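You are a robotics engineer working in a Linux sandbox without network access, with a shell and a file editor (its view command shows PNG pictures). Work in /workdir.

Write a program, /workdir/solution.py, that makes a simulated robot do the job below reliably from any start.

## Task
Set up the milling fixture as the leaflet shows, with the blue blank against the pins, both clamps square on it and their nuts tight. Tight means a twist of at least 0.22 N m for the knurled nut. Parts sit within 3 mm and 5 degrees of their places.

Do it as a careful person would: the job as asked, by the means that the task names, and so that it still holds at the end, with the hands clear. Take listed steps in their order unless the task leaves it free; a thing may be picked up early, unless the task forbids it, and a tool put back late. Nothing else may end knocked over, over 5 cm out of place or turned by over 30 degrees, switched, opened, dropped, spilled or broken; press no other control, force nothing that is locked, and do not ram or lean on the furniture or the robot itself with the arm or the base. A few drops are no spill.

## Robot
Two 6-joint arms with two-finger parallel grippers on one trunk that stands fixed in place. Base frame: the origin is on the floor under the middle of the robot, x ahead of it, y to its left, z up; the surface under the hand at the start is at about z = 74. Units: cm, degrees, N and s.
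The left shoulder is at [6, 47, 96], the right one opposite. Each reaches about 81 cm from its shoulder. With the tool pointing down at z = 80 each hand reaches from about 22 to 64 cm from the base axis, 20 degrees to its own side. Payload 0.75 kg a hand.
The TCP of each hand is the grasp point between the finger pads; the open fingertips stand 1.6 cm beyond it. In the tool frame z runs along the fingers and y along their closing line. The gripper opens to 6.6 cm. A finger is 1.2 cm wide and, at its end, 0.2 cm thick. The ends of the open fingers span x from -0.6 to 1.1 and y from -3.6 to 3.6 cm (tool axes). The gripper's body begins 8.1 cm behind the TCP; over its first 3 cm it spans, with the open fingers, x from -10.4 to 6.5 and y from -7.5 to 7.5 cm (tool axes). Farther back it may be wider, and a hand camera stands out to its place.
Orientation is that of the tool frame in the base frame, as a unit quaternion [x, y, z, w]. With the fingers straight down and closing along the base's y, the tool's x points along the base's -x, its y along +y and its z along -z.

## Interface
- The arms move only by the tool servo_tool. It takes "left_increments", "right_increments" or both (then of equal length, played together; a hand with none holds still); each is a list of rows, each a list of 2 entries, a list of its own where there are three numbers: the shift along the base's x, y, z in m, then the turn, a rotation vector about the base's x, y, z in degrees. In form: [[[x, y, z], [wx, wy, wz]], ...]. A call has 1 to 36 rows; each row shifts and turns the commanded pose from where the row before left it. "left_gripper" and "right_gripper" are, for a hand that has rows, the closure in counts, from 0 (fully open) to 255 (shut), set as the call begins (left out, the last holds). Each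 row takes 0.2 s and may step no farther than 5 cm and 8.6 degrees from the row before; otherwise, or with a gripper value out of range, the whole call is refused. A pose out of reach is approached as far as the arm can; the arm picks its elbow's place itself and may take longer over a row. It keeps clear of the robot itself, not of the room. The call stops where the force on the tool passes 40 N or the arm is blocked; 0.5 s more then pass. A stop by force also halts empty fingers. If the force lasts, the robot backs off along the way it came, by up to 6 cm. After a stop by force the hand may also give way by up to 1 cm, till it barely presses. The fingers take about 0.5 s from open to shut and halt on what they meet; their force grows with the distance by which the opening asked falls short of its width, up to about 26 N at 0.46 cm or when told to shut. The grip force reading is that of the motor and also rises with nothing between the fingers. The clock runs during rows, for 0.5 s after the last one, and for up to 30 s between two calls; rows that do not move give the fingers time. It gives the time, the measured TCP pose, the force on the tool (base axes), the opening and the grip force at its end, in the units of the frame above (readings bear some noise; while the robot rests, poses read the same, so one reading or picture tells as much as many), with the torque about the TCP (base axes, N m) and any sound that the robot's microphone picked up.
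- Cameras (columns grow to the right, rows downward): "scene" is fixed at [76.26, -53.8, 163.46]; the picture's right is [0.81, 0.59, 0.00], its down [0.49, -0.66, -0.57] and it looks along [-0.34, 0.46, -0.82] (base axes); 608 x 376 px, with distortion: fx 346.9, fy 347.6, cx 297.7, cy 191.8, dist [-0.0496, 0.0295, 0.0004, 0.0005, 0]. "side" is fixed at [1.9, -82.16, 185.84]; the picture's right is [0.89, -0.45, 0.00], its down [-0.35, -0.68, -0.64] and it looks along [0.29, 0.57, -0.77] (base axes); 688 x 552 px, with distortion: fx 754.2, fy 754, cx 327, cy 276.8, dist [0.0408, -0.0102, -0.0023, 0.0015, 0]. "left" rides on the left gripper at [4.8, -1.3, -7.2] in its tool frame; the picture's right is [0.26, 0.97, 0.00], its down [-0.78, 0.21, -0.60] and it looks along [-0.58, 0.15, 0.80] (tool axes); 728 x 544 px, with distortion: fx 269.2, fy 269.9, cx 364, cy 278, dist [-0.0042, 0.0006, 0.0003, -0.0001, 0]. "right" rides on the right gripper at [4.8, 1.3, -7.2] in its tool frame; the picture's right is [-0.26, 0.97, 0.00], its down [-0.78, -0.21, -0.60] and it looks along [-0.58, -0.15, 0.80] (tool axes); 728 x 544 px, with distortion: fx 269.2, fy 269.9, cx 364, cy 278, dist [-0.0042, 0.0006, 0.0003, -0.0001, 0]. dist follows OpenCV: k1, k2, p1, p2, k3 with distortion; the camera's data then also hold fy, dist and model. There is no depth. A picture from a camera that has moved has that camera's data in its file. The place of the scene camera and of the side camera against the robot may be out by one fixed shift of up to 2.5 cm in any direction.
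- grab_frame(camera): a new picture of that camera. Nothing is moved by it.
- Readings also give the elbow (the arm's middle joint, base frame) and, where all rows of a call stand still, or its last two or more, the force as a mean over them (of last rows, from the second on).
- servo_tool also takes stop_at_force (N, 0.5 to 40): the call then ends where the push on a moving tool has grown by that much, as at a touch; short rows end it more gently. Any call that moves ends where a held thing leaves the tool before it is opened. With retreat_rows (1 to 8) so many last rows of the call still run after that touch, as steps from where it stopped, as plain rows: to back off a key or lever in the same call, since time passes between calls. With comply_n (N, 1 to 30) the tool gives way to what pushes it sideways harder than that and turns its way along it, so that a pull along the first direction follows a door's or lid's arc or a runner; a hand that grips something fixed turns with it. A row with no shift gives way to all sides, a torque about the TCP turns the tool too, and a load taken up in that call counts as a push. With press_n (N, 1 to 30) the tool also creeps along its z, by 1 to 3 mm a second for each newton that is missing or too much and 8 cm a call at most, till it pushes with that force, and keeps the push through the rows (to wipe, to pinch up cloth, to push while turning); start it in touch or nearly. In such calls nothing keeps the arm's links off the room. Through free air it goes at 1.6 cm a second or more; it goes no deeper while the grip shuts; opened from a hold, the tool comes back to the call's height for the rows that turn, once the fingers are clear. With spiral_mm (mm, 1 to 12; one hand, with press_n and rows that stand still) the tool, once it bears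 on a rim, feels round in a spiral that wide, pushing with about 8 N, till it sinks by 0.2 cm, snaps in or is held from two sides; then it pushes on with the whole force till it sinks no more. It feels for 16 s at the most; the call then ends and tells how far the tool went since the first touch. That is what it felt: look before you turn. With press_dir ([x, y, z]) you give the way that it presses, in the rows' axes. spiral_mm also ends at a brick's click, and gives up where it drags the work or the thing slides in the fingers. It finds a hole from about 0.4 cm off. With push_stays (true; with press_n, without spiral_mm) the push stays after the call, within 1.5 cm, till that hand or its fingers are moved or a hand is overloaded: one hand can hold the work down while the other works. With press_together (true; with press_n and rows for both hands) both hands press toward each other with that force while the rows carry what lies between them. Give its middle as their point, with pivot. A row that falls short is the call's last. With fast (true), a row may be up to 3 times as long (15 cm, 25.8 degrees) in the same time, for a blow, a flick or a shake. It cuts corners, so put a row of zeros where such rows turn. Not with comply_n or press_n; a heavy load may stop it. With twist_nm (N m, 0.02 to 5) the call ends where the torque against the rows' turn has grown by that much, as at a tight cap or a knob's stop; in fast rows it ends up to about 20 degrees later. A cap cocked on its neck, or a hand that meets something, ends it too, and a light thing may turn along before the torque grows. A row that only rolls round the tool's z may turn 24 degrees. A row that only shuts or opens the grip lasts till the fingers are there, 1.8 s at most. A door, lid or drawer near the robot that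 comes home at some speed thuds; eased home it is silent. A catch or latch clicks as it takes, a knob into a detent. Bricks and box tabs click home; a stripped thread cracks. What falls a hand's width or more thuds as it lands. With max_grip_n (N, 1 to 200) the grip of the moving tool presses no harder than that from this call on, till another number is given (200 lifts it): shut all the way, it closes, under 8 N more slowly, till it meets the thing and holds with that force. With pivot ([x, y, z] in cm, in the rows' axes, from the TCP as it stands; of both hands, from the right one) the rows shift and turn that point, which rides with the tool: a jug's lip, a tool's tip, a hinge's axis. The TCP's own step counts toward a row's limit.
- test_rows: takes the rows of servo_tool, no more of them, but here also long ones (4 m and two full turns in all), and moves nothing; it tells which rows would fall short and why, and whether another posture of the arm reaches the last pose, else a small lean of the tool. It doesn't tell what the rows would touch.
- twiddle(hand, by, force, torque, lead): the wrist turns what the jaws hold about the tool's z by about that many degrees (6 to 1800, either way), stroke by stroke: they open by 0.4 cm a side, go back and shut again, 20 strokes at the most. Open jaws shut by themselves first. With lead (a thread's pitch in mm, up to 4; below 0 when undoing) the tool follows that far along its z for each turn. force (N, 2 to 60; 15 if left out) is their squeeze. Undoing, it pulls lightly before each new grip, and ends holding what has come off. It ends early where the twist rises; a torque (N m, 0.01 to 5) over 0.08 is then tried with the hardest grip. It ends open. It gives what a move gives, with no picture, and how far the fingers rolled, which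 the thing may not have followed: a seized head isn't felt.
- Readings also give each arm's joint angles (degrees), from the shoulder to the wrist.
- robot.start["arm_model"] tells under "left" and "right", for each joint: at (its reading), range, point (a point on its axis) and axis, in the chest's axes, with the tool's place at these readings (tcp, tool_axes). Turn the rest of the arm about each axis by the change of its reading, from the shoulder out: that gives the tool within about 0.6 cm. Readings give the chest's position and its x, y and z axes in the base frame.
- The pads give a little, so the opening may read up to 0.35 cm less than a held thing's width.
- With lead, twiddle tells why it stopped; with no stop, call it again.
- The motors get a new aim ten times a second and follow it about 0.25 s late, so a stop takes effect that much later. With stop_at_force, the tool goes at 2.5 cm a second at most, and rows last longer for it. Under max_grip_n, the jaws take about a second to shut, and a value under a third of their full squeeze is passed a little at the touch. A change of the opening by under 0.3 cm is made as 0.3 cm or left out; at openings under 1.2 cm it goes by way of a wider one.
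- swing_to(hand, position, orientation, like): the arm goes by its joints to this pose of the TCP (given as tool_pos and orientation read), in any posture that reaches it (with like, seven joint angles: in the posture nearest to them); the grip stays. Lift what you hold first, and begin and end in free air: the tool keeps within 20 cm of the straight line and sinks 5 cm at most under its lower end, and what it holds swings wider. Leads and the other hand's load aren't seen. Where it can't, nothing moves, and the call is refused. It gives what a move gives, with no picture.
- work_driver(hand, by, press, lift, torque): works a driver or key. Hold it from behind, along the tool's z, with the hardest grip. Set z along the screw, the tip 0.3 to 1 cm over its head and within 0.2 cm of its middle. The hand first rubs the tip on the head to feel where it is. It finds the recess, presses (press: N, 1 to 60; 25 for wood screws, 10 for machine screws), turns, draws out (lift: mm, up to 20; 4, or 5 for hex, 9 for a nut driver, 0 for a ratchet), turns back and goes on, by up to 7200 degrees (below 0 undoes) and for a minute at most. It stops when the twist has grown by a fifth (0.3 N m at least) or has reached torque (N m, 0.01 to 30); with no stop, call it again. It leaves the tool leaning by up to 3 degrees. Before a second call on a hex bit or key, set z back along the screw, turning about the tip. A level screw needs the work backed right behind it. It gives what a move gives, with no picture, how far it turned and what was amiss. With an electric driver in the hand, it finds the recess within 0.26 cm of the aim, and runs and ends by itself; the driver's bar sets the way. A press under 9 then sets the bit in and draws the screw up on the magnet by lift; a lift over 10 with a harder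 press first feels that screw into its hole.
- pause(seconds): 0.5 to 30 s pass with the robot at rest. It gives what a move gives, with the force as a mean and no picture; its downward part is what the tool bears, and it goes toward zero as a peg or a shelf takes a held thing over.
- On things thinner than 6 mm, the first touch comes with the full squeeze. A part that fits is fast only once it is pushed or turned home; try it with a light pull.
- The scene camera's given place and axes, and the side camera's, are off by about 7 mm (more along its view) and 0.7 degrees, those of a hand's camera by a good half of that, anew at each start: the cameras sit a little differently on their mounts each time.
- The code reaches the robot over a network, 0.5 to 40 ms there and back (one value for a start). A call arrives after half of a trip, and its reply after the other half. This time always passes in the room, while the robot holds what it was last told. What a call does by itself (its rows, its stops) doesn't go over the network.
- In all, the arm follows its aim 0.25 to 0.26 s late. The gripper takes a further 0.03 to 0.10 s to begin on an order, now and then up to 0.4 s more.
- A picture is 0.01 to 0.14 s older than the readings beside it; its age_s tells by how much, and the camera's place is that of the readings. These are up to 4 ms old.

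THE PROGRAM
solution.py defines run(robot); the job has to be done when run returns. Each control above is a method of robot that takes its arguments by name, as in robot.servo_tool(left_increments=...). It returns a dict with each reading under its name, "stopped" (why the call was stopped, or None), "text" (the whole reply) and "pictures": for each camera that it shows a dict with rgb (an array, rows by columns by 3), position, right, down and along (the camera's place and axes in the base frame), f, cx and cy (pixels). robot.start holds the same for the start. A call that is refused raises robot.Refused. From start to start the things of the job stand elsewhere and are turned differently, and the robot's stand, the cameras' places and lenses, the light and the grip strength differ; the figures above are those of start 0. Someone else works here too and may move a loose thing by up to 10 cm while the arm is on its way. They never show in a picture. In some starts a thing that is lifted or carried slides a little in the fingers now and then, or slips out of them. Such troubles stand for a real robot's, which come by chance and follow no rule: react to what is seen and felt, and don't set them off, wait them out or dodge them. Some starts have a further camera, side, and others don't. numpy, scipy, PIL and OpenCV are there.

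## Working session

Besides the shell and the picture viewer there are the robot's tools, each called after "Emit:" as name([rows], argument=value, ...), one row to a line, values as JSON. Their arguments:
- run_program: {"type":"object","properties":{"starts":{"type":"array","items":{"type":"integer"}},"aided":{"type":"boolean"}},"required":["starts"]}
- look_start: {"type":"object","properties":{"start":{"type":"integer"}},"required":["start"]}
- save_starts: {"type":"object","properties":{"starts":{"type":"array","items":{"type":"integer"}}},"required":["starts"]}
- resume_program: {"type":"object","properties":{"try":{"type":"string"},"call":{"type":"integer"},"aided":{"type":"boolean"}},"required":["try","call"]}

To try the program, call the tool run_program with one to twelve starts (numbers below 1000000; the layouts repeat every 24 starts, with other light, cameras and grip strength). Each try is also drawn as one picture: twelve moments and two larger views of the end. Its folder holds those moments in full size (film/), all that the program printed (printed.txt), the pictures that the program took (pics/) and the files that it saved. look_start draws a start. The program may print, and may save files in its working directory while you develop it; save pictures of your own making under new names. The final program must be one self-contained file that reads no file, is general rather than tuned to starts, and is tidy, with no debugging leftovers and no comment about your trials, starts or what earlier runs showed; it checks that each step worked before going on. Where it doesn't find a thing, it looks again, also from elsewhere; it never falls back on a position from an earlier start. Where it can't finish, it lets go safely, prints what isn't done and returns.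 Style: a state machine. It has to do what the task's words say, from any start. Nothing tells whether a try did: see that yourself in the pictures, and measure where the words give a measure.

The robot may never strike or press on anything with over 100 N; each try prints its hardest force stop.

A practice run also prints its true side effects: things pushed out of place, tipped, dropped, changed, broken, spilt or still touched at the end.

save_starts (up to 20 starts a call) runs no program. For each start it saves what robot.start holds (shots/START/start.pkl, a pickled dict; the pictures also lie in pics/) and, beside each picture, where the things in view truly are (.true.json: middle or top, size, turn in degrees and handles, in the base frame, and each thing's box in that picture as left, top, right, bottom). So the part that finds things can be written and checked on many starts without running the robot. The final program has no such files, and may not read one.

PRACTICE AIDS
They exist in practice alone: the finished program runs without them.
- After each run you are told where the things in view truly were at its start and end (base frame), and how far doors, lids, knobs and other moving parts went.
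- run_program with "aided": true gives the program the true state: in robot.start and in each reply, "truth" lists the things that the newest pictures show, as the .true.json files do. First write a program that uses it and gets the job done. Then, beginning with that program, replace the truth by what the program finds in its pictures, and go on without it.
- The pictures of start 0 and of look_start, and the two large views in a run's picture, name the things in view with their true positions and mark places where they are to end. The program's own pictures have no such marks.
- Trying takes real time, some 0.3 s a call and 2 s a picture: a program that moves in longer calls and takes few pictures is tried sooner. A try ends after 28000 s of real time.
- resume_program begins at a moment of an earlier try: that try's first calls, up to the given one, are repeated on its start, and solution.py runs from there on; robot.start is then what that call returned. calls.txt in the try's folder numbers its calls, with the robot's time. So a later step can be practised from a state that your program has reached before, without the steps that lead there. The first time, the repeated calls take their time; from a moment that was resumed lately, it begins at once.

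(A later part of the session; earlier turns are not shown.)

Emit:
run_program(starts=[144,145,147,149,150,154,157,158,161,162,164,166])

```text
start 144: the program ran to its end; ended at 1013 s after 598 calls; force stops 0; side effects: none; picture: runs/054_start144/film.png
truly, at the start (base frame, cm): rest button middle [33.8, 24.9, 75.3], turned 109.0 degrees; rest button middle [44.2, 5.4, 75.3], turned -99.0 degrees; rest button middle [30.9, -4.8, 75.3], turned -134.0 degrees; locating pin middle [48.7, 27.2, 75.8], turned 154.0 degrees; locating pin middle [30.6, 9.5, 75.8], turned 146.0 degrees; locating pin middle [33.1, 14.4, 75.8], turned 162.0 degrees; heel post middle [56.3, -9.9, 75.9], turned 8.0 degrees; heel post middle [31.3, 1.6, 75.9], turned 142.0 degrees; blued blank middle [68.9, -28.2, 74.6], turned 173.0 degrees; strap clamp middle [55.8, -29.5, 74.6], turned 166.0 degrees; thick washer middle [29.6, -23.8, 75.9], turned -94.0 degrees; strap clamp middle [47.1, -34.1, 74.6], turned 88.0 degrees; thick washer middle [29.2, -29.8, 75.9], turned -94.0 degrees; knurled nut middle [37.1, -31.9, 74.8], turned -145.0 degrees; knurled nut middle [47.6, -48.0, 74.8], turned -4.0 degrees; pin stand middle [44.0, 17.0, 75.1], turned -90.0 degrees
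truly, at the end (base frame, cm): rest button middle [44.0, -14.0, 76.3], turned 19.0 degrees; rest button middle [44.0, -6.0, 76.3], turned -145.0 degrees; rest button middle [42.0, -10.0, 76.3], turned -119.0 degrees; locating pin middle [40.0, -16.0, 76.8], turned -165.0 degrees; locating pin middle [42.0, -2.0, 76.8], turned 135.0 degrees; locating pin middle [40.0, -4.0, 76.8], turned 57.0 degrees; heel post middle [50.0, -6.0, 76.9], turned -20.0 degrees; heel post middle [50.0, -14.0, 76.9], turned 80.0 degrees; blued blank middle [42.6, -10.2, 78.2], turned -90.0 degrees; strap clamp middle [47.1, -6.0, 79.4], turned -90.0 degrees; thick washer middle [46.0, -6.1, 80.2], turned -139.0 degrees; strap clamp middle [47.1, -14.0, 79.4], turned -89.0 degrees; thick washer middle [46.0, -14.1, 80.2], turned -123.0 degrees; knurled nut middle [46.0, -6.0, 81.2], turned 165.0 degrees; knurled nut middle [46.0, -14.0, 81.2], turned -8.0 degrees; washer board middle [29.3, -26.8, 75.0], turned -95.0 degrees
pick: stopped in row 4 (right hand): the held thing left the tool; the commanded pose is now the measured one

start 145: the program ran to its end; ended at 1185 s after 764 calls; force stops 0; side effects: none; picture: runs/054_start145/film.png
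truly, at the start (base frame, cm): rest button middle [47.5, 15.6, 75.3], turned -57.0 degrees; rest button middle [43.9, 4.3, 75.3], turned -64.0 degrees; rest button middle [43.9, -3.4, 75.3], turned 7.0 degrees; locating pin middle [43.9, 35.9, 75.8], turned 137.0 degrees; locating pin middle [40.6, 17.8, 75.8], turned 178.0 degrees; locating pin middle [52.4, 16.6, 75.8], turned 46.0 degrees; heel post middle [65.0, 26.0, 75.9], turned -45.0 degrees; heel post middle [68.1, 13.8, 75.9], turned 102.0 degrees; blued blank middle [70.3, -40.3, 74.6], turned 76.0 degrees; strap clamp middle [54.8, -16.2, 74.6], turned 75.0 degrees; thick washer middle [44.9, -24.1, 75.9], turned -86.0 degrees; strap clamp middle [59.1, -30.8, 74.6], turned -13.0 degrees; thick washer middle [45.3, -30.1, 75.9], turned -86.0 degrees; knurled nut middle [45.2, -42.2, 74.8], turned 112.0 degrees; knurled nut middle [51.7, -33.0, 74.8], turned -16.0 degrees; washer board middle [45.1, -27.1, 75.0], turned -86.0 degrees
truly, at the end (base frame, cm): rest button middle [54.0, -4.0, 76.3], turned -75.0 degrees; rest button middle [54.0, 4.0, 76.3], turned -36.0 degrees; rest button middle [52.0, 0.0, 76.3], turned 1.0 degrees; locating pin middle [50.0, -6.0, 76.8], turned 45.0 degrees; locating pin middle [50.0, 6.0, 76.8], turned -165.0 degrees; locating pin middle [52.0, 8.0, 76.8], turned 45.0 degrees; heel post middle [60.0, -4.0, 76.9], turned -15.0 degrees; heel post middle [60.0, 4.0, 76.9], turned 47.0 degrees; blued blank middle [52.6, -0.2, 78.2], turned 90.0 degrees; strap clamp middle [57.1, 4.0, 79.4], turned -89.0 degrees; thick washer middle [56.0, 3.9, 80.2], turned -118.0 degrees; strap clamp middle [57.1, -4.0, 79.4], turned -89.0 degrees; thick washer middle [56.0,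 -4.0, 80.2], turned 19.0 degrees; knurled nut middle [56.0, -4.0, 81.2], turned 34.0 degrees; knurled nut middle [56.0, 4.0, 81.2], turned -117.0 degrees; washer board middle [45.1, -27.1, 75.0], turned -86.0 degrees

start 147: the program ran to its end; ended at 1029 s after 618 calls; force stops 0; side effects: none; picture: runs/054_start147/film.png
truly, at the start (base frame, cm): rest button middle [54.5, 31.4, 75.3], turned -118.0 degrees; rest button middle [28.9, 3.8, 75.3], turned -70.0 degrees; rest button middle [32.6, 12.1, 75.3], turned 59.0 degrees; locating pin middle [53.6, 44.8, 75.8], turned 129.0 degrees; locating pin middle [41.5, 38.0, 76.6], turned -105.0 degrees; locating pin middle [29.9, 37.1, 74.7], turned -106.0 degrees; heel post middle [31.6, 23.8, 75.9], turned -135.0 degrees; heel post middle [56.0, 21.1, 75.9], turned -37.0 degrees; blued blank middle [59.9, -21.4, 74.6], turned -162.0 degrees; strap clamp middle [50.9, -7.6, 74.6], turned -86.0 degrees; thick washer middle [35.5, -17.6, 75.9], turned -104.0 degrees; strap clamp middle [45.0, -14.1, 74.6], turned -111.0 degrees; thick washer middle [34.1, -23.5, 75.9], turned -104.0 degrees; knurled nut middle [46.2, -24.9, 74.8], turned 75.0 degrees; knurled nut middle [42.6, -34.6, 74.8], turned -151.0 degrees; washer board middle [34.8, -20.5, 75.0], turned -104.0 degrees
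truly, at the end (base frame, cm): rest button middle [42.0, 10.0, 76.3], turned -26.0 degrees; rest button middle [44.0, 14.0, 76.3], turned 44.0 degrees; locating pin middle [40.0, 16.0, 76.8], turned 105.0 degrees; locating pin middle [42.0, 18.0, 76.8], turned -165.0 degrees; locating pin middle [40.0, 4.0, 76.8], turned 165.0 degrees; heel post middle [50.0, 6.0, 76.9], turned -150.0 degrees; heel post middle [50.0, 14.0, 76.9], turned -16.0 degrees; blued blank middle [42.6, 9.9, 78.2], turned -90.0 degrees; strap clamp middle [47.1, 14.0, 79.4], turned -90.0 degrees; thick washer middle [46.0, 13.9, 80.2], turned 166.0 degrees; strap clamp middle [47.0, 5.9, 79.4], turned -90.0 degrees; thick washer middle [46.0, 5.9, 80.2], turned -164.0 degrees; knurled nut middle [46.0, 14.0, 81.2], turned -8.0 degrees; knurled nut middle [46.0, 6.0, 81.2], turned 156.0 degrees; pin stand middle [41.5, 38.0, 75.1], turned -105.0 degrees; washer board middle [34.8, -20.5, 75.0], turned -104.0 degrees

start 149: the program ran to its end; ended at 1042 s after 655 calls; force stops 0; side effects: none; picture: runs/054_start149/film.png
truly, at the start (base frame, cm): rest button middle [63.6, 18.3, 75.3], turned -66.0 degrees; rest button middle [59.9, 18.8, 75.3], turned 62.0 degrees; rest button middle [55.3, 33.1, 75.3], turned -153.0 degrees; locating pin middle [56.0, 29.3, 75.8], turned -157.0 degrees; locating pin middle [44.0, 37.0, 76.6], turned -90.0 degrees; locating pin middle [30.1, 23.0, 75.8], turned -179.0 degrees; heel post middle [54.2, 23.1, 75.9], turned 124.0 degrees; heel post middle [32.6, 36.5, 75.9], turned -76.0 degrees; blued blank middle [61.1, -14.7, 74.6], turned 119.0 degrees; strap clamp middle [44.7, -7.5, 74.6], turned 79.0 degrees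; thick washer middle [34.7, -15.6, 75.9], turned -104.0 degrees; strap clamp middle [44.1, -16.9, 74.6], turned -109.0 degrees; thick washer middle [33.2, -21.4, 75.9], turned -104.0 degrees; knurled nut middle [47.7, -31.8, 74.8], turned -80.0 degrees; knurled nut middle [45.5, -23.2, 74.8], turned -119.0 degrees; washer board middle [33.9, -18.5, 75.0], turned -104.0 degrees
truly, at the end (base frame, cm): rest button middle [42.0, 10.0, 76.3], turned -41.0 degrees; rest button middle [44.0, 14.0, 76.3], turned 77.0 degrees; rest button middle [44.0, 6.0, 76.3], turned 163.0 degrees; locating pin middle [40.0, 16.0, 76.8], turned -135.0 degrees; locating pin middle [40.0, 4.0, 76.8], turned -165.0 degrees; locating pin middle [42.0, 18.0, 76.8], turned 75.0 degrees; heel post middle [50.0, 14.0, 76.9], turned 93.0 degrees; heel post middle [50.0, 6.0, 76.9], turned -136.0 degrees; blued blank middle [42.6, 9.9, 78.2], turned 90.0 degrees; strap clamp middle [47.2, 13.9, 79.4], turned -90.0 degrees; thick washer middle [46.0, 13.9, 80.2], turned -28.0 degrees; strap clamp middle [47.3, 5.9, 79.4], turned -90.0 degrees; thick washer middle [46.0, 6.0, 80.2], turned -133.0 degrees; knurled nut middle [46.0, 6.0, 81.2], turned -143.0 degrees; knurled nut middle [46.0, 14.0, 81.2], turned -33.0 degrees; pin stand middle [43.9, 37.0, 75.1], turned -90.0 degrees

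start 150: the program ran to its end; ended at 1063 s after 625 calls; force stops 0; side effects: none; picture: runs/054_start150/film.png
truly, at the start (base frame, cm): rest button middle [42.0, -2.0, 76.3], turned -127.0 degrees; rest button middle [33.4, 16.4, 75.3], turned 149.0 degrees; rest button middle [56.6, -16.8, 74.7], turned -101.0 degrees; locating pin middle [45.0, 29.3, 75.8], turned -171.0 degrees; locating pin middle [29.5, 16.7, 75.8], turned -23.0 degrees; locating pin middle [39.3, 7.0, 75.8], turned 169.0 degrees; heel post middle [58.2, -3.2, 75.9], turned -11.0 degrees; heel post middle [53.2, 6.9, 75.9], turned -71.0 degrees; blued blank middle [68.0, -28.0, 74.6], turned -7.0 degrees; strap clamp middle [49.1, -28.6, 74.6], turned 153.0 degrees; thick washer middle [38.3, -35.2, 75.9], turned -103.0 degrees; strap clamp middle [47.3, -41.0, 74.6], turned 45.0 degrees; thick washer middle [37.0, -41.0, 75.9], turned -103.0 degrees; knurled nut middle [36.8, -50.4, 74.8], turned -121.0 degrees; knurled nut middle [63.3, -48.9, 74.8], turned 72.0 degrees; pin stand middle [44.0, 17.0, 75.1], turned -90.0 degrees
truly, at the end (base frame, cm): rest button middle [44.0, -6.0, 76.3], turned -141.0 degrees; rest button middle [42.0, -10.0, 76.3], turned -165.0 degrees; rest button middle [44.0, -14.0, 76.3], turned -131.0 degrees; locating pin middle [40.0, -16.0, 76.8], turned 75.0 degrees; locating pin middle [40.0, -4.0, 76.8], turned -137.0 degrees; locating pin middle [42.0, -2.0, 76.8], turned 135.0 degrees; heel post middle [50.0, -6.0, 76.9], turned 49.0 degrees; heel post middle [50.0, -14.0, 76.9], turned -24.0 degrees; blued blank middle [42.6, -10.2, 78.2], turned 90.0 degrees; strap clamp middle [47.0, -6.0, 79.4], turned -90.0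 degrees; thick washer middle [46.0, -6.0, 80.2], turned -132.0 degrees; strap clamp middle [47.2, -14.0, 79.4], turned -89.0 degrees; thick washer middle [46.0, -14.1, 80.2], turned -27.0 degrees; knurled nut middle [46.0, -6.0, 81.2], turned -30.0 degrees; knurled nut middle [46.0, -14.0, 81.2], turned 57.0 degrees; washer board middle [37.5, -38.1, 75.0], turned -102.0 degrees
place: stopped in row 7 (right hand): the held thing left the tool; the commanded pose is now the measured one

start 154: the program ran to its end; ended at 1247 s after 811 calls; force stops 0; side effects: none; picture: runs/054_start154/film.png
truly, at the start (base frame, cm): rest button middle [67.0, 18.6, 75.3], turned 68.0 degrees; rest button middle [38.1, 24.2, 75.3], turned 52.0 degrees; rest button middle [44.1, 17.2, 75.3], turned 38.0 degrees; locating pin middle [39.3, 30.5, 75.8], turned -154.0 degrees; locating pin middle [59.4, 27.8, 76.6], turned -90.0 degrees; locating pin middle [37.8, 16.8, 75.8], turned 21.0 degrees; heel post middle [61.7, 43.4, 75.9], turned 21.0 degrees; heel post middle [68.2, 10.0, 75.9], turned -45.0 degrees; blued blank middle [66.0, -22.2, 74.6], turned 81.0 degrees; strap clamp middle [51.3, -14.9, 74.6], turned -93.0 degrees; thick washer middle [41.3, -16.1, 75.9], turned -108.0 degrees; strap clamp middle [55.1, -29.7, 74.6], turned -91.0 degrees; thick washer middle [39.5, -21.9, 75.9], turned -108.0 degrees; knurled nut middle [53.0, -38.3, 74.8], turned -34.0 degrees; knurled nut middle [70.3, -36.9, 74.8], turned 109.0 degrees; washer board middle [40.4, -19.0, 75.0], turned -108.0 degrees
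truly, at the end (base frame, cm): rest button middle [52.0, 0.0, 76.3], turned 34.0 degrees; rest button middle [54.0, -4.0, 76.3], turned 134.0 degrees; rest button middle [54.0, 4.0, 76.3], turned 103.0 degrees; locating pin middle [50.0, -6.0, 76.8], turned 45.0 degrees; locating pin middle [50.0, 6.0, 76.8], turned -56.0 degrees; locating pin middle [52.0, 8.0, 76.8], turned 75.0 degrees; heel post middle [60.0, -4.0, 76.9], turned 34.0 degrees; heel post middle [60.0, 4.0, 76.9], turned -74.0 degrees; blued blank middle [52.6, -0.2, 78.2], turned 90.0 degrees; strap clamp middle [57.1, 3.9, 79.4], turned -90.0 degrees; thick washer middle [56.0, 4.0, 80.2], turned -3.0 degrees; strap clamp middle [57.2, -4.0, 79.4], turned -90.0 degrees; thick washer middle [56.0, -4.1, 80.2], turned -32.0 degrees; knurled nut middle [56.0, 4.0, 81.2], turned 22.0 degrees; knurled nut middle [56.0, -4.0, 81.2], turned 101.0 degrees; washer board middle [40.4, -19.0, 75.0], turned -108.0 degrees
place: stopped in row 6 (left hand): the held thing left the tool; the commanded pose is now the measured one
place: the washer has turned in the fingers

start 157: the program ran to its end; ended at 1070 s after 632 calls; force stops 0; side effects: none; picture: runs/054_start157/film.png
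truly, at the start (base frame, cm): rest button middle [53.7, 24.4, 75.3], turned 143.0 degrees; rest button middle [54.4, 43.0, 75.3], turned 53.0 degrees; rest button middle [59.8, 36.5, 75.3], turned 162.0 degrees; locating pin middle [28.9, 43.0, 75.8], turned 142.0 degrees; locating pin middle [44.7, 27.5, 75.8], turned -120.0 degrees; locating pin middle [33.9, 24.3, 75.8], turned -54.0 degrees; heel post middle [30.7, 31.3, 75.9], turned 81.0 degrees; heel post middle [29.4, 20.9, 75.9], turned 118.0 degrees; blued blank middle [55.1, -22.0, 74.6], turned 168.0 degrees; strap clamp middle [42.8, -5.3, 74.6], turned -66.0 degrees; thick washer middle [31.4, -16.6, 75.9], turned -78.0 degrees; strap clamp middle [52.5, -14.3, 74.6], turned -112.0 degrees; thick washer middle [32.6, -22.5, 75.9], turned -78.0 degrees; knurled nut middle [48.1, -34.9, 74.8], turned 51.0 degrees; knurled nut middle [54.4, -33.1, 74.8], turned -51.0 degrees; pin stand middle [44.0, 37.0, 75.1], turned -90.0 degrees
truly, at the end (base frame, cm): rest button middle [44.0, 14.0, 76.3], turned -165.0 degrees; rest button middle [44.0, 6.0, 76.3], turned 124.0 degrees; rest button middle [42.0, 10.0, 76.3], turned 133.0 degrees; locating pin middle [40.0, 4.0, 76.8], turned -165.0 degrees; locating pin middle [42.0, 18.0, 76.8], turned -121.0 degrees; locating pin middle [40.0, 16.0, 76.8], turned 75.0 degrees; heel post middle [50.0, 6.0, 76.9], turned -148.0 degrees; heel post middle [50.0, 14.0, 76.9], turned 104.0 degrees; blued blank middle [42.6, 9.8, 78.2], turned -90.0 degrees; strap clamp middle [47.1, 14.1, 79.4], turned -89.0 degrees; thick washer middle [45.9, 14.0, 80.2], turned -18.0 degrees; strap clamp middle [47.1, 6.0, 79.4], turned -90.0 degrees; thick washer middle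 [46.0, 5.9, 80.2], turned -19.0 degrees; knurled nut middle [46.0, 6.0, 81.2], turned -7.0 degrees; knurled nut middle [46.0, 14.0, 81.2], turned -119.0 degrees; pin stand middle [44.0, 37.0, 75.1], turned -90.0 degrees
pick: stopped in row 4 (left hand): the held thing left the tool; the commanded pose is now the measured one

start 158: the program ran to its end; ended at 1082 s after 691 calls; force stops 0; side effects: none; picture: runs/054_start158/film.png
truly, at the start (base frame, cm): rest button middle [30.1, -6.4, 75.3], turned 98.0 degrees; rest button middle [35.1, 16.7, 75.3], turned -174.0 degrees; rest button middle [69.0, 26.3, 75.3], turned 180.0 degrees; locating pin middle [67.1, 12.4, 75.8], turned 57.0 degrees; locating pin middle [58.1, 10.2, 75.8], turned 37.0 degrees; locating pin middle [36.6, 8.3, 75.8], turned -13.0 degrees; heel post middle [47.5, 32.2, 75.9], turned -3.0 degrees; heel post middle [49.0, 10.2, 75.9], turned 7.0 degrees; blued blank middle [62.9, -28.8, 74.6], turned -48.0 degrees; strap clamp middle [35.7, -18.4, 74.6], turned 33.0 degrees; thick washer middle [47.8, -26.1, 75.9], turned -93.0 degrees; strap clamp middle [62.0, -15.6, 74.6], turned -6.0 degrees; thick washer middle [47.5, -32.1, 75.9], turned -93.0 degrees; knurled nut middle [47.7, -44.6, 74.8], turned -117.0 degrees; knurled nut middle [60.5, -44.5, 74.8], turned -174.0 degrees; washer board middle [47.6, -29.1, 75.0], turned -93.0 degrees
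truly, at the end (base frame, cm): rest button middle [49.0, -1.0, 76.3], turned 143.0 degrees; rest button middle [47.0, -5.0, 76.3], turned -114.0 degrees; rest button middle [49.0, -9.0, 76.3], turned -165.0 degrees; locating pin middle [45.0, -11.0, 76.8], turned 15.0 degrees; locating pin middle [45.0, 1.0, 76.8], turned 75.0 degrees; locating pin middle [47.0, 3.0, 76.8], turned 15.0 degrees; heel post middle [55.0, -9.0, 76.9], turned -109.0 degrees; heel post middle [55.0, -1.0, 76.9], turned -67.0 degrees; blued blank middle [47.6, -5.4, 78.2], turned 90.0 degrees; strap clamp middle [52.0, -1.0, 79.4], turned -89.0 degrees; thick washer middle [51.0, -1.1, 80.2], turned 29.0 degrees; strap clamp middle [52.2, -9.0, 79.4], turned -89.0 degrees; thick washer middle [51.0, -9.1, 80.2], turned -90.0 degrees; knurled nut middle [51.0, -1.0, 81.2], turned -74.0 degrees; knurled nut middle [51.0, -9.0, 81.2], turned 168.0 degrees; washer board middle [47.6, -29.1, 75.0], turned -93.0 degrees

start 161: the program ran to its end; ended at 1075 s after 669 calls; force stops 0; side effects: none; picture: runs/054_start161/film.png
truly, at the start (base frame, cm): rest button middle [60.7, 11.8, 75.3], turned -177.0 degrees; rest button middle [60.5, 16.7, 75.3], turned -64.0 degrees; rest button middle [66.6, 18.3, 75.3], turned -3.0 degrees; locating pin middle [44.7, 44.4, 75.8], turned -172.0 degrees; locating pin middle [37.7, 35.9, 75.8], turned 124.0 degrees; locating pin middle [39.8, 21.9, 75.8], turned 63.0 degrees; heel post middle [32.7, 14.5, 75.9], turned -63.0 degrees; heel post middle [32.4, 11.0, 75.9], turned 126.0 degrees; blued blank middle [63.7, -22.8, 74.6], turned -103.0 degrees; strap clamp middle [61.7, -6.2, 74.6], turned 150.0 degrees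; thick washer middle [36.3, -15.2, 75.9], turned -76.0 degrees; strap clamp middle [51.3, -18.0, 74.6], turned -92.0 degrees; thick washer middle [37.7, -21.0, 75.9], turned -76.0 degrees; knurled nut middle [38.5, -33.9, 74.8], turned 161.0 degrees; knurled nut middle [56.1, -38.4, 74.8], turned -8.0 degrees; washer board middle [37.0, -18.1, 75.0], turned -76.0 degrees
truly, at the end (base frame, cm): rest button middle [49.0, 9.0, 76.3], turned -176.0 degrees; rest button middle [47.0, 5.0, 76.3], turned -97.0 degrees; rest button middle [49.0, 1.0, 76.3], turned 11.0 degrees; locating pin middle [45.0, -1.0, 76.8], turned 105.0 degrees; locating pin middle [45.0, 11.0, 76.8], turned 105.0 degrees; locating pin middle [47.0, 13.0, 76.8], turned 105.0 degrees; heel post middle [55.0, 1.0, 76.9], turned -79.0 degrees; heel post middle [55.0, 9.0, 76.9], turned -160.0 degrees; blued blank middle [47.6, 4.8, 78.2], turned -90.0 degrees; strap clamp middle [51.9, 9.0, 79.4], turned -90.0 degrees; thick washer middle [51.0, 8.9, 80.2], turned -31.0 degrees; strap clamp middle [52.2, 1.0, 79.4], turned -89.0 degrees; thick washer middle [51.0, 0.9, 80.2], turned -31.0 degrees; knurled nut middle [51.0, 9.0, 81.2], turned 53.0 degrees; knurled nut middle [51.0, 1.0, 81.2], turned -73.0 degrees; pin stand middle [49.0, 32.0, 75.1], turned -90.0 degrees

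start 162: the program ran to its end; ended at 993 s after 603 calls; force stops 0; side effects: none; picture: runs/054_start162/film.png
truly, at the start (base frame, cm): rest button middle [33.0, 8.4, 75.3], turned -64.0 degrees; rest button middle [60.2, 23.1, 75.3], turned -133.0 degrees; rest button middle [28.0, -9.4, 75.3], turned -84.0 degrees; locating pin middle [33.9, 32.1, 75.8], turned -160.0 degrees; locating pin middle [46.6, 15.6, 76.6], turned -92.0 degrees; locating pin middle [46.4, 11.1, 76.6], turned -92.0 degrees; heel post middle [59.1, 13.2, 75.9], turned 79.0 degrees; heel post middle [59.0, -6.4, 75.9], turned 100.0 degrees; blued blank middle [62.5, -44.1, 74.6], turned 158.0 degrees; strap clamp middle [41.3, -27.7, 74.6], turned 173.0 degrees; thick washer middle [32.2, -26.8, 75.9], turned -91.0 degrees; strap clamp middle [50.6, -32.3, 74.6], turned -59.0 degrees; thick washer middle [32.0, -32.8, 75.9], turned -91.0 degrees; knurled nut middle [31.0, -46.7, 74.8], turned -66.0 degrees; knurled nut middle [47.3, -53.0, 74.8], turned 135.0 degrees; pin stand middle [46.6, 15.6, 75.1], turned -92.0 degrees
truly, at the end (base frame, cm): rest button middle [42.0, -10.0, 76.3], turned -76.0 degrees; rest button middle [44.0, -14.0, 76.3], turned -122.0 degrees; rest button middle [44.0, -6.0, 76.3], turned -163.0 degrees; locating pin middle [40.0, -16.0, 76.8], turned 105.0 degrees; locating pin middle [40.0, -4.0, 76.8], turned -165.0 degrees; locating pin middle [42.0, -2.0, 76.8], turned -95.0 degrees; heel post middle [50.0, -14.0, 76.9], turned -46.0 degrees; heel post middle [50.0, -6.0, 76.9], turned 158.0 degrees; blued blank middle [42.6, -10.2, 78.2], turned -91.0 degrees; strap clamp middle [47.2, -6.0, 79.4], turned -90.0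 degrees; thick washer middle [46.0, -6.0, 80.2], turned -91.0 degrees; strap clamp middle [47.2, -14.0, 79.4], turned -89.0 degrees; thick washer middle [46.1, -14.1, 80.2], turned -59.0 degrees; knurled nut middle [46.0, -6.0, 81.2], turned -172.0 degrees; knurled nut middle [46.0, -14.0, 81.2], turned 131.0 degrees; washer board middle [32.0, -29.9, 75.0], turned -91.0 degrees

start 164: the program ran to its end; ended at 1091 s after 640 calls; force stops 0; side effects: none; picture: runs/054_start164/film.png
truly, at the start (base frame, cm): rest button middle [48.1, 11.2, 74.7], turned -75.0 degrees; rest button middle [32.0, 26.8, 75.3], turned -164.0 degrees; rest button middle [61.6, -17.3, 75.3], turned 88.0 degrees; locating pin middle [49.3, 27.3, 75.8], turned 9.0 degrees; locating pin middle [38.2, 11.5, 76.6], turned -75.0 degrees; locating pin middle [28.7, 4.5, 74.7], turned 106.0 degrees; heel post middle [53.4, -10.0, 75.9], turned 102.0 degrees; heel post middle [28.1, -14.8, 75.9], turned 119.0 degrees; blued blank middle [65.3, -41.8, 74.6], turned -123.0 degrees; strap clamp middle [59.2, -25.8, 74.6], turned 146.0 degrees; thick washer middle [28.3, -38.2, 75.9], turned -107.0 degrees; strap clamp middle [41.0, -37.3, 74.6], turned -71.0 degrees; thick washer middle [26.5, -43.9, 75.9], turned -107.0 degrees; knurled nut middle [50.3, -52.0, 74.8], turned -87.0 degrees; knurled nut middle [42.2, -43.9, 74.8], turned 9.0 degrees; pin stand middle [38.2, 11.5, 75.1], turned -75.0 degrees
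truly, at the end (base frame, cm): rest button middle [39.0, -19.0, 76.3], turned -62.0 degrees; rest button middle [39.0, -11.0, 76.3], turned 135.0 degrees; rest button middle [37.0, -15.0, 76.3], turned -126.0 degrees; locating pin middle [35.0, -9.0, 76.8], turned -45.0 degrees; locating pin middle [37.0, -7.0, 76.8], turned -61.0 degrees; locating pin middle [35.0, -21.0, 76.8], turned 14.0 degrees; heel post middle [45.0, -11.0, 76.9], turned 57.0 degrees; heel post middle [45.0, -19.0, 76.9], turned 119.0 degrees; blued blank middle [37.6, -15.2, 78.2], turned -90.0 degrees; strap clamp middle [42.3, -11.0, 79.4], turned -90.0 degrees; thick washer middle [41.0, -11.1, 80.2], turned -63.0 degrees; strap clamp middle [42.2, -19.0, 79.4], turned -90.0 degrees; thick washer middle [41.0, -19.1, 80.2], turned -107.0 degrees; knurled nut middle [41.0, -19.0, 81.2], turned -88.0 degrees; knurled nut middle [41.0, -11.0, 81.2], turned 4.0 degrees; washer board middle [27.5, -41.0, 75.0], turned -106.0 degrees

start 166: the program ran to its end; ended at 1043 s after 654 calls; force stops 0; side effects: none; picture: runs/054_start166/film.png
truly, at the start (base frame, cm): rest button middle [39.4, 2.0, 74.7], turned -86.0 degrees; rest button middle [37.6, 7.2, 75.3], turned 176.0 degrees; rest button middle [36.1, 20.4, 75.3], turned -157.0 degrees; locating pin middle [60.2, 24.8, 75.8], turned 47.0 degrees; locating pin middle [59.1, 16.0, 75.8], turned -155.0 degrees; locating pin middle [43.1, 17.1, 75.8], turned 17.0 degrees; heel post middle [52.0, 15.6, 75.9], turned -139.0 degrees; heel post middle [39.9, 14.6, 75.9], turned -1.0 degrees; blued blank middle [66.5, -28.8, 74.6], turned -88.0 degrees; strap clamp middle [51.8, -16.3, 74.6], turned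 83.0 degrees; thick washer middle [39.5, -15.3, 75.9], turned -117.0 degrees; strap clamp middle [63.4, -15.9, 74.6], turned -103.0 degrees; thick washer middle [36.7, -20.7, 75.9], turned -117.0 degrees; knurled nut middle [56.8, -44.1, 74.8], turned 134.0 degrees; knurled nut middle [51.5, -22.9, 74.8], turned -171.0 degrees; pin stand middle [49.0, 27.0, 75.1], turned -90.0 degrees
truly, at the end (base frame, cm): rest button middle [49.0, -4.0, 76.3], turned 123.0 degrees; rest button middle [49.0, 4.0, 76.3], turned -165.0 degrees; rest button middle [47.0, 0.0, 76.3], turned -112.0 degrees; locating pin middle [45.0, -6.0, 76.8], turned 45.0 degrees; locating pin middle [45.0, 6.0, 76.8], turned -105.0 degrees; locating pin middle [47.0, 8.0, 76.8], turned 34.0 degrees; heel post middle [55.0, 4.0, 76.9], turned -137.0 degrees; heel post middle [55.0, -4.0, 76.9], turned 13.0 degrees; blued blank middle [47.6, -0.2, 78.2], turned -90.0 degrees; strap clamp middle [52.1, 4.0, 79.4], turned -89.0 degrees; thick washer middle [51.0, 4.0, 80.2], turned -150.0 degrees; strap clamp middle [52.1, -4.0, 79.4], turned -89.0 degrees; thick washer middle [51.0, -4.1, 80.2], turned -176.0 degrees; knurled nut middle [51.0, -4.0, 81.2], turned 148.0 degrees; knurled nut middle [51.0, 4.0, 81.2], turned -170.0 degrees; pin stand middle [49.0, 27.0, 75.1], turned -90.0 degrees
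```

```bash
cd /workdir; for d in runs/054_start*; do echo "== $d: $(cat $d/printed.txt | tr '\n' '|')"; done; ls runs/054_start158; ls runs/054_start158/pics | wc -l; head -5 runs/054_start158/calls.txt; grep -n "def push\|def seat\|def .*blank" src/*.py
```

```text
== runs/054_start144: pick: stopped in row 4 (right hand): the held thing left the tool; the commanded pose is now the measured one|
== runs/054_start145: 
== runs/054_start147: 
== runs/054_start149: 
== runs/054_start150: place: stopped in row 7 (right hand): the held thing left the tool; the commanded pose is now the measured one|
== runs/054_start154: place: stopped in row 6 (left hand): the held thing left the tool; the commanded pose is now the measured one|place: the washer has turned in the fingers|
== runs/054_start157: pick: stopped in row 4 (left hand): the held thing left the tool; the commanded pose is now the measured one|
== runs/054_start158: 
== runs/054_start161: 
== runs/054_start162: 
== runs/054_start164: 
== runs/054_start166: 
calls.txt
film
film.png
pics
printed.txt
solution.py
300
1 0.8 s swing_to
2 3.7 s servo_tool
3 4.4 s swing_to
4 7.0 s servo_tool
5 9.9 s servo_tool
src/10_arm.py:203:    def push(self, pose, force):
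src/55_handle.py:170:    def push_home(self, place, opening):
```

View /workdir/runs/054_start158/film.png

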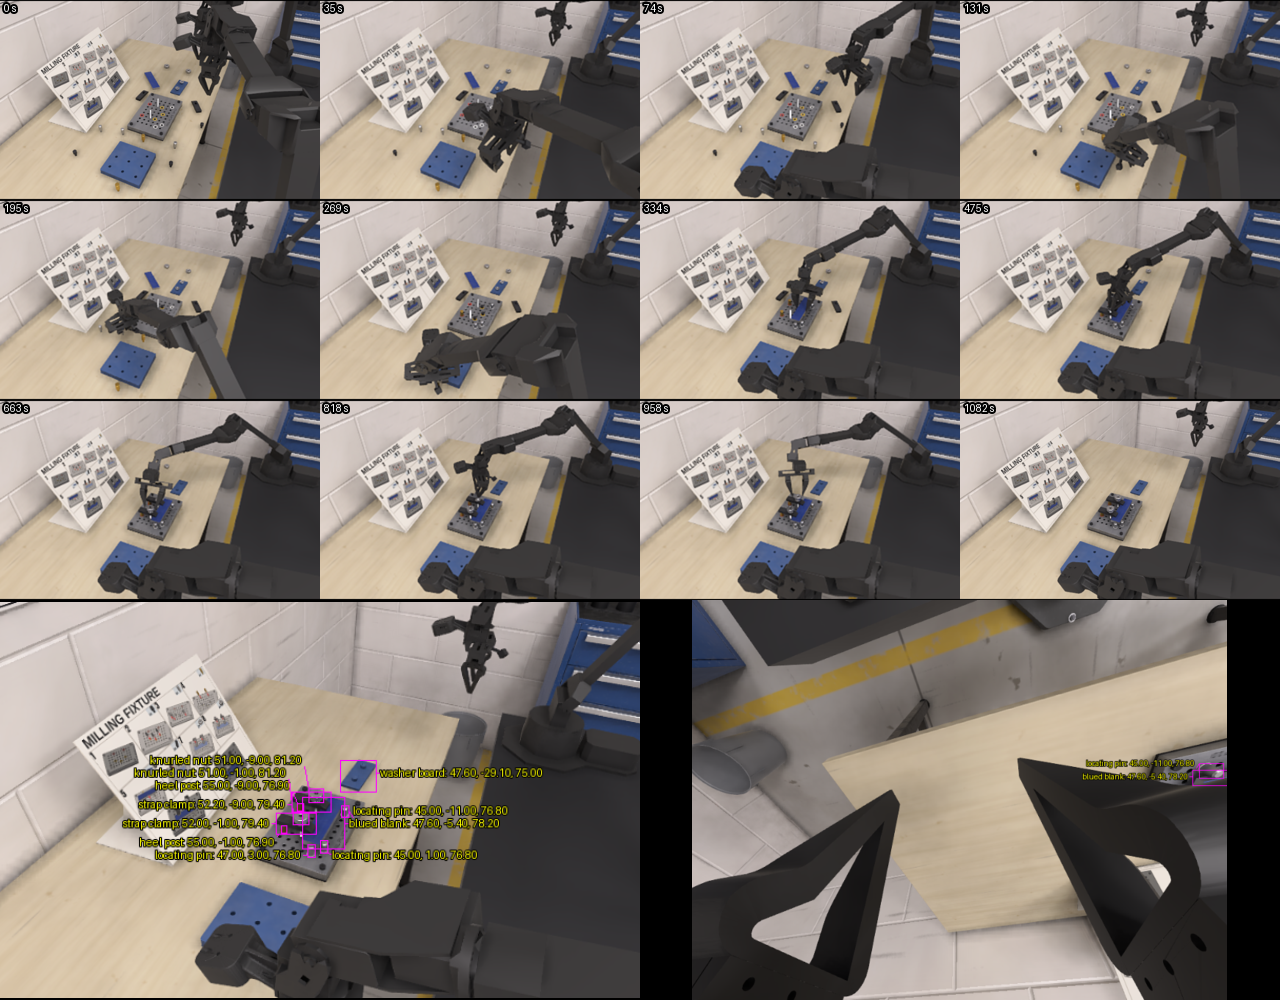

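```bash
cd /workdir; sed -n 95,290p src/55_handle.py
```

```text
        pose, support = fit_held(self.part.shape, before, view, self.world.bodies(self.part))
        if support < 0.28:
            raise Trouble(f"the {self.part.kind} is not seen between the fingers")
        self.grasp = inverse(view.tool) @ pose
        if np.linalg.norm(twist(before, pose)[3:]) > 12 * DEG:
            raise Trouble(f"the {self.part.kind} has turned in the fingers")

    def tool_for(self, pose, like):
        """The tool's pose, near a given one, that brings the held part to a pose."""
        now = inverse(pose) @ like @ self.grasp
        turn = np.arctan2(now[1, 0] - now[0, 1], now[0, 0] + now[1, 1])
        if self.part.kind in PERIODS:
            turn -= wrap(turn, PERIODS[self.part.kind])
        return pose @ frame(rotation=rot_z(turn)) @ inverse(self.grasp)

    def bring(self, pose, pace=0.8, free=False):
        self.arm.line(self.tool_for(pose, self.arm.pose), pace, free=free)

    def align(self, pose):
        """Look, and correct the held part's pose in free air."""
        self.measure_grasp(self.look(pose[:3, 3]))
        tool = self.tool_for(pose, self.arm.pose)
        if np.abs(twist(self.arm.pose, tool) / np.repeat([0.3, 2 * DEG], 3)).max() > 1:
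            self.arm.line(tool, 0.8)
        self.arm.settle(tool, [0.07, 0.07, 0.25])

    def above(self, place):
        return self.held_pose[2, 3] - place.pose[2, 3]

    def enter(self, place):
        """Get the held part into its hole or over its stud: by aim, and failing that by feel."""
        kind, over = self.part.kind, place.entry + 0.8
        for attempt in range(4):
            self.align(shifted(place.pose, over * UP))
            self.bring(shifted(place.pose, (place.entry - 0.55) * UP), 0.5)
            if kind == "nut":
                self.measure_grasp(self.look(place.pose[:3, 3]))
                if self.has_entered(place, -0.08, 0.16 + 0.08 * attempt):
                    return
            else:
                if not self.has_entered(place, 0.25) and (attempt > 1 or kind == "washer"):
                    self.feel_in(4)
                if self.has_entered(place, 0.25):
                    self.measure_grasp(self.look(place.pose[:3, 3]))
                    if self.has_entered(place, 0.15, 0.5) and self.sinks(place):
                        return
            self.arm.line(shifted(self.arm.pose, (over - self.above(place)) * UP), free=False)
        raise Trouble(f"the {kind} did not go in")

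    def feel_in(self, width):
        """Feel for the hole or stud in a spiral, then lift the fingers off whatever they have come to press on."""
        self.arm.press(5, spiral_mm=width)
        self.arm.line(shifted(self.arm.pose, 0.4 * UP), 0.5, free=False)

    def has_entered(self, place, depth, aside=np.inf):
        """Whether the held part is in by some depth, and no more than so far aside."""
        return self.above(place) < place.entry - depth and np.linalg.norm((self.held_pose - place.pose)[:2, 3]) < aside

    def sinks(self, place):
        """Lower a part that has entered to the height at which it is let go; tells whether it gets there."""
        low = place.release + 0.35 if place.release else place.entry
        if self.above(place) > low:
            self.bring(shifted(place.pose, place.release * UP))
        if self.above(place) > low:
            self.feel_in(3)
        return self.above(place) <= low

    def lay(self, pose, exactly):
        """Lower the held part until it bears on what is under it."""
        if exactly:
            self.bring(shifted(pose, 0.4 * UP))
            self.arm.settle(self.tool_for(shifted(pose, 0.4 * UP), self.arm.pose), [0.12, 0.12, 0.4])
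        self.arm.load = 0.0
        self.bring(shifted(pose, -(0.1 if exactly else 0.3) * UP), 0.5)

    def push_home(self, place, opening):
        """Slide the held blank along the side pins to the end pin, let go, and push it flush with one finger."""
        arm = self.arm
        axes = place.pose[:3, :3]
        arm.push(self.tool_for(place.pose @ frame([0, -0.5, 0]), arm.pose), axes @ [-3, 0, -1])
        for force in (6, 10, 13):
            arm.push(self.tool_for(place.pose, arm.pose), axes @ [-3, force, -2])
            if force > 6 and carry(inverse(place.pose), self.held_pose[:3, 3])[1] > 0:
                break
        arm.get_in_step()
        centred = self.tool_for(place.pose, arm.pose)
        self.let_go(opening)
        play = (opening - WIDTHS["blank"]) / 2
        for push in ([-play - 0.8, 0.6, 0], [-0.1, 0, 0]):
            arm.line(shifted(centred, axes @ push), 0.5, free=False)

    def set_down(self, spots):
        """Lower the held part onto the first free spot that the arm reaches, and let it go."""
        arm, part = self.arm, self.part
        for spot, lean in itertools.product(spots, (0, 25 * DEG)):
            tool = tool_frame(spot, arm.bearing(spot), lean)
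            lowest = min(carry(pose, shape.corners)[:, 2].min()
                         for shape, pose in [(part.shape, tool @ self.grasp), *fingers_at(tool, arm.width)])
            tool = shifted(tool, (spot[2] - lowest) * UP)
            around = Surroundings(self.world.bodies(part), spot)
            if strain(arm, tool) < 2 and min(around.hand_gap(tool, arm.width + 1),
                                             around.gap(part.shape, tool @ self.grasp)) > 1:
                self.travel(shifted(tool, HOVER * UP))
                arm.line(tool, 0.8, free=False)
                break
        part.pose = self.held_pose
        self.let_go(arm.width + 1)
        self.lift(HOVER)
```

```bash
cd /workdir; sed -n 1,330p src/10_arm.py
```

```text
# ---------------------------------------------------------------- arms

UPPER_ARM, FOREARM, HAND = np.array([5.957, 0, 30.007]), 30.0, 19.98
ELBOW_STRAIGHT = np.arctan2(UPPER_ARM[0], UPPER_ARM[2])
JOINT_LOW = np.array([-170, -95, 30, -120, 12, -165]) * DEG
JOINT_HIGH = np.array([170, 66, 165, 120, 120, 165]) * DEG
SOFTNESS = np.array([0.35, 0.17, 0.29, 1.0, 0.6, 1.0]) * DEG / 100  # how far each joint gives, per N cm
FULL_OPENING, FINGERTIP = 6.6, np.array([0.38, 0, 1.3])


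def chain(shoulder, q):
    """The tool's pose, and a point on and the direction of each joint's axis."""
    base = rot_z(q[0])
    upper = base @ rot_y(q[1])
    fore = upper @ rot_y(q[2])
    rolled = fore @ rot_z(q[3])
    tool = rolled @ rot_y(q[4]) @ rot_z(q[5])
    elbow = shoulder + upper @ UPPER_ARM
    wrist = elbow + fore[:, 2] * FOREARM
    points = np.array([shoulder, shoulder, elbow, wrist, wrist, wrist])
    axes = np.array([UP, base[:, 1], base[:, 1], fore[:, 2], rolled[:, 1], tool[:, 2]])
    return frame(wrist + tool[:, 2] * HAND, tool), points, axes


def jacobian(shoulder, q):
    tool, points, axes = chain(shoulder, q)
    return np.vstack([np.cross(axes, tool[:3, 3] - points).T, axes.T])


def joints_at(shoulder, pose):
    """The elbow-up joint angles for a tool pose, or None where it is out of reach."""
    wrist = pose[:3, 3] - pose[:3, 2] * HAND - shoulder
    upper = np.linalg.norm(UPPER_ARM)
    cos = (wrist @ wrist - upper ** 2 - FOREARM ** 2) / (2 * upper * FOREARM)
    if abs(cos) > 1:
        return None
    bend, swing = np.arccos(cos), np.arctan2(wrist[1], wrist[0])
    lift = np.arctan2(np.hypot(*wrist[:2]), wrist[2]) - np.arctan2(FOREARM * np.sin(bend), upper + FOREARM * cos)
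    m = (rot_z(swing) @ rot_y(lift + bend)).T @ pose[:3, :3]
    return np.array([swing, lift - ELBOW_STRAIGHT, bend + ELBOW_STRAIGHT, np.arctan2(m[1, 2], m[0, 2]),
                     np.arccos(np.clip(m[2, 2], -1, 1)), np.arctan2(m[2, 1], -m[2, 0])])


class Arm:
    """One arm, steered by its joints. It learns how far each soft joint stays behind its command."""

    def __init__(self, link, side):
        self.link, self.side = link, side
        start = link.reading
        model, picture = start["arm_model"][side], start["pictures"][side]
        chest = np.array(start["chest position"])
        self.shoulder = np.round(chest + model["point"][1], 1)
        tool = from_axes(chest + model["tcp"], model["tool_axes"])
        tool[:3, 3] = start[side + "_tool_pos"]
        self.nominal_mount = inverse(tool) @ camera_pose(picture)
        self.mount = self.nominal_mount.copy()
        self.offsets, self.footing, self.trim = np.zeros(6), np.eye(4), np.zeros(3)
        self.wood = None
        self.aim = tool
        self.in_step = False
        self.load = 0.0
        self.failed = []
        # Per joint, the lag by its own weight, by friction, by friction under weight, and per kg carried.
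        self.lag = np.array([[0, 0.3, 0, 0], [-1.28, 0.18, 0.58, -0.9], [-0.6, 0.3, 0.15, -1.0],
                             [-0.9, 0.15, 0, -2], [-0.6, 0.1, 0, -2], [0, 0.3, 0, 0]]) * DEG
        self.lag_doubt = np.array([np.diag(np.square([0.12, 0.07, 0.07, 0.5]) * DEG ** 2)] * 6)
        self.q = None
        self.update()

    # ----- readings

    def update(self):
        """Merge the rounded readings into one set of joint angles."""
        reading, side = self.link.reading, self.side
        mirror = -1 if side == "left" else 1
        read = np.array(reading[side + "_joint angles"])[[0, 1, 3, 4, 5, 6]] * [mirror, 1, 1, mirror, 1, mirror] * DEG
        tool = from_quaternion(reading[side + "_tool_pos"], reading[side + "_orientation"])
        weight = 1 / np.r_[[0.008] * 3, [0.04 * DEG] * 3]
        design = np.vstack([jacobian(self.shoulder, read) * weight[:, None], np.eye(6) / (0.03 * DEG)])
        miss = np.r_[twist(chain(self.shoulder, read)[0], tool) * weight, np.zeros(6)]
        self.q = read + np.linalg.lstsq(design, miss, rcond=None)[0]
        self.width = reading[side + "_width"]
        self.torque = reading[side + "_ft_torque"][2]

    def pose_at(self, q):
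        return shifted(self.footing @ chain(self.shoulder, q + self.offsets)[0], self.trim)

    @property
    def pose(self):
        return self.pose_at(self.q)

    def solve(self, pose, slack=0.0):
        """The joint readings that put the tool truly at a pose, or None."""
        q = joints_at(self.shoulder, inverse(self.footing) @ shifted(pose, -self.trim))
        if q is None:
            return None
        q = q - self.offsets
        return q if np.all((q > JOINT_LOW - slack) & (q < JOINT_HIGH + slack)) else None

    def need(self, pose, slack=6 * DEG):
        q = self.solve(pose, slack)
        if q is None:
            raise Trouble(f"a pose is out of the {self.side} arm's reach")
        return q

    def bearing(self, position):
        return np.arctan2(position[1] - self.shoulder[1], position[0] - self.shoulder[0])

    # ----- the lag of the joints

    def levers(self, q, sense):
        tool, points, axes = chain(self.shoulder, q)
        masses = np.array([points[2], points[3], tool[:3, 3] - 11 * tool[:3, 2], tool[:3, 3]])
        lever = -np.cross(axes[None], masses[:, None] - points[None])[..., 2]
        lever[0, 2:] = lever[1, 3:] = 0
        own = np.array([0.9, 0.6, 1.0, 0]) @ lever / [1, 100, 55, 12, 12, 12]
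        carried = self.load * lever[3] / [1, 55, 35, 20, 20, 20]
        return np.stack([own, sense, sense * np.abs(own + 0.7 * carried), carried], axis=1)

    def lag_at(self, q, sense):
        return (self.levers(q, sense) * self.lag).sum(axis=1)

    def learn_lag(self, sense, slid):
        seen = joints_at(self.shoulder, self.aim) - self.q
        for j, x in enumerate(self.levers(self.q, sense)):
            if slid[j]:
                spread = self.lag_doubt[j] @ x
                gain = spread / (x @ spread + (0.25 * DEG) ** 2)
                self.lag[j] += gain * np.clip(seen[j] - x @ self.lag[j], -0.8 * DEG, 0.8 * DEG)
                self.lag_doubt[j] -= np.outer(gain, spread)

    # ----- commands

    def servo(self, rows, **options):
        return self.link.call("servo_tool", **{self.side + "_increments": rows}, **options)

    def send(self, commands, rest=0, **options):
        """Play commanded joint angles as rows, rounded as the robot takes them so that no error adds up."""
        rows = []
        for q in commands:
            step = twist(self.aim, chain(self.shoulder, q)[0])
            count = int(max(np.linalg.norm(step[:3]) / 4.9, np.linalg.norm(step[3:]) / (8.5 * DEG))) + 1
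            shift, turn = (step[:3] / count / 100).round(4), (step[3:] / count / DEG).round(2)
            rows += [[shift.tolist(), turn.tolist()]] * count
            self.aim = twisted(self.aim, count * np.r_[100 * shift, DEG * turn])
        rows += [[[0, 0, 0], [0, 0, 0]]] * rest
        for first in range(0, len(rows), 36):
            reply = self.servo(rows[first:first + 36], **options)
            reason = reply["stopped"] or next((text for name, text in reply.items() if "out of reach" in name), None)
            if reason:
                self.in_step = False
                raise Stopped(reason)

    def get_in_step(self):
        """Give the arm an absolute command, so that the commanded pose is known again."""
        self.aim = chain(self.shoulder, self.q + self.lag_at(self.q, np.zeros(6)))[0]
        self.link.call("swing_to", hand=self.side, position=list(self.aim[:3, 3]), orientation=to_quaternion(self.aim),
                       like=list(self.link.reading[self.side + "_joint angles"]))
        self.in_step = True

    def follow(self, path, free=True, **options):
        """Go through joint readings, one a row, each commanded ahead by the lag."""
        if not self.in_step:
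            self.get_in_step()
        start, commands, last, sense = self.q, [], self.q, np.zeros(6)
        for q in path:
            moves = np.abs(q - last) > 0.06 * DEG
            sense, last = np.where(moves, np.sign(q - last), sense), np.where(moves, q, last)
            commands.append(q + self.lag_at(q, sense))
        self.send(commands, **options)
        if free:
            self.learn_lag(sense, (self.q - start) * sense > 0.5 * DEG)

    def way(self, start, pose, pace, straight):
        """Joint readings, one a row, that lead from others to a pose: straight for the tool, or even in the joints."""
        first, goal = self.pose_at(start), self.need(pose)
        step = twist(first, pose)
        turn = max(np.linalg.norm(step[3:]), np.abs(goal - start).max())
        rows = max(np.linalg.norm(step[:3]) / pace, turn / (min(pace, 4) * 2 * DEG))
        count = int(rows) + (2 if rows > 0.6 else 1) + (rows > 3)
        speeds = np.minimum(np.minimum(np.arange(1, count + 1) * 0.55, np.arange(count, 0, -1) * 0.35), 1)
        fractions = np.cumsum(speeds) / speeds.sum()
        if straight:
            return [self.need(twisted(first, step * fraction), 15 * DEG) for fraction in fractions]
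        return [start + (goal - start) * fraction for fraction in fractions]

    def swing(self, pose, pace=4.0, **options):
        self.follow(self.way(self.q, pose, pace, False), **options)

    def line(self, pose, pace=1.5, **options):
        self.follow(self.way(self.q, pose, pace, True), **options)

    def raised(self, pose, height, back=0.0):
        """A pose lifted to a height, and drawn toward the shoulder by at least so much or until it is in reach."""
        inward = unit((self.shoulder - pose[:3, 3]) * [1, 1, 0])
        for more in np.arange(0, 12, 0.5):
            result = shifted(pose, max(0, height - pose[2, 3]) * UP + (back + more) * inward)
            if self.solve(result, 3 * DEG) is not None:
                return result
        return shifted(pose, max(0, height - pose[2, 3]) * UP)

    def push(self, pose, force):
        """Go to a pose at which something stops the tool, and on by as much as the joints give under a force."""
        q = self.need(pose)
        self.line(self.pose_at(q + SOFTNESS * (force @ jacobian(self.shoulder, q)[:3])), 0.5, free=False)

    def settle(self, pose, within, tries=2):
        """Aim anew until the fingertips are within so much of their place along each base axis."""
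        for _ in range(tries):
            if np.all(np.abs(carry(pose, FINGERTIP) - carry(self.pose, FINGERTIP)) < within):
                break
            self.follow([self.need(pose)], free=False)

    def opened(self, opening):
        """The option that sets the fingers as a call begins."""
        return {self.side + "_gripper": round(float(np.clip(255 * (1 - opening / FULL_OPENING), 0, 255)))}

    def grip(self, opening):
        self.send([], rest=1, **self.opened(opening))

    def press(self, force, stroke=None, **options):
        """Let the robot push the tool down, then on along a stroke; the commanded pose is then no longer known."""
        rows = [[[0, 0, 0], [0, 0, 0]]] * 2
        if stroke is not None:
            count = int(np.linalg.norm(stroke) / 0.6) + 1
            rows = rows * 3 + [[list(stroke / count / 100), [0, 0, 0]]] * count
        self.in_step = False
        self.servo(rows, press_n=force, press_dir=[0, 0, -1], **options)

    # ----- the hand's camera

    def adjust(self, errors):
        """Take on the errors of the joints' readings, of the camera's mount and of the shoulder's place."""
        self.offsets, self.mount = errors[:6], twisted(self.nominal_mount, errors[6:12])
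        self.footing = moved(np.eye(4), np.r_[errors[12:], 0], self.shoulder)

    def true_camera(self, nominal):
        return self.pose_at(joints_at(self.shoulder, nominal @ inverse(self.nominal_mount))) @ self.mount

    def look(self):
        time.sleep(0.25)
        view = View(self.link.picture(self.side))
        view.arm, view.opening = self, self.width
        return self.place(view)

    def place(self, view):
        """Give a picture the pose that the best known errors imply."""
        view.pose = self.true_camera(view.nominal)
        view.tool = view.pose @ inverse(self.mount)
        view.fingers = fingers_at(view.tool, view.opening)
        return view


class Link:
    """Passes calls to the robot and keeps both arms' readings fresh."""

    def __init__(self, robot):
        self.robot, self.reading = robot, robot.start
        self.arms = {side: Arm(self, side) for side in ("left", "right")}

    def call(self, name, **arguments):
        try:
            self.reading = getattr(self.robot, name)(**arguments)
        except self.robot.Refused as refusal:
            raise Trouble(f"{name} was refused: {refusal}") from refusal
        for arm in self.arms.values():
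            arm.update()
        return self.reading

    def picture(self, camera):
        return self.robot.grab_frame(camera=camera)["pictures"][camera]
```

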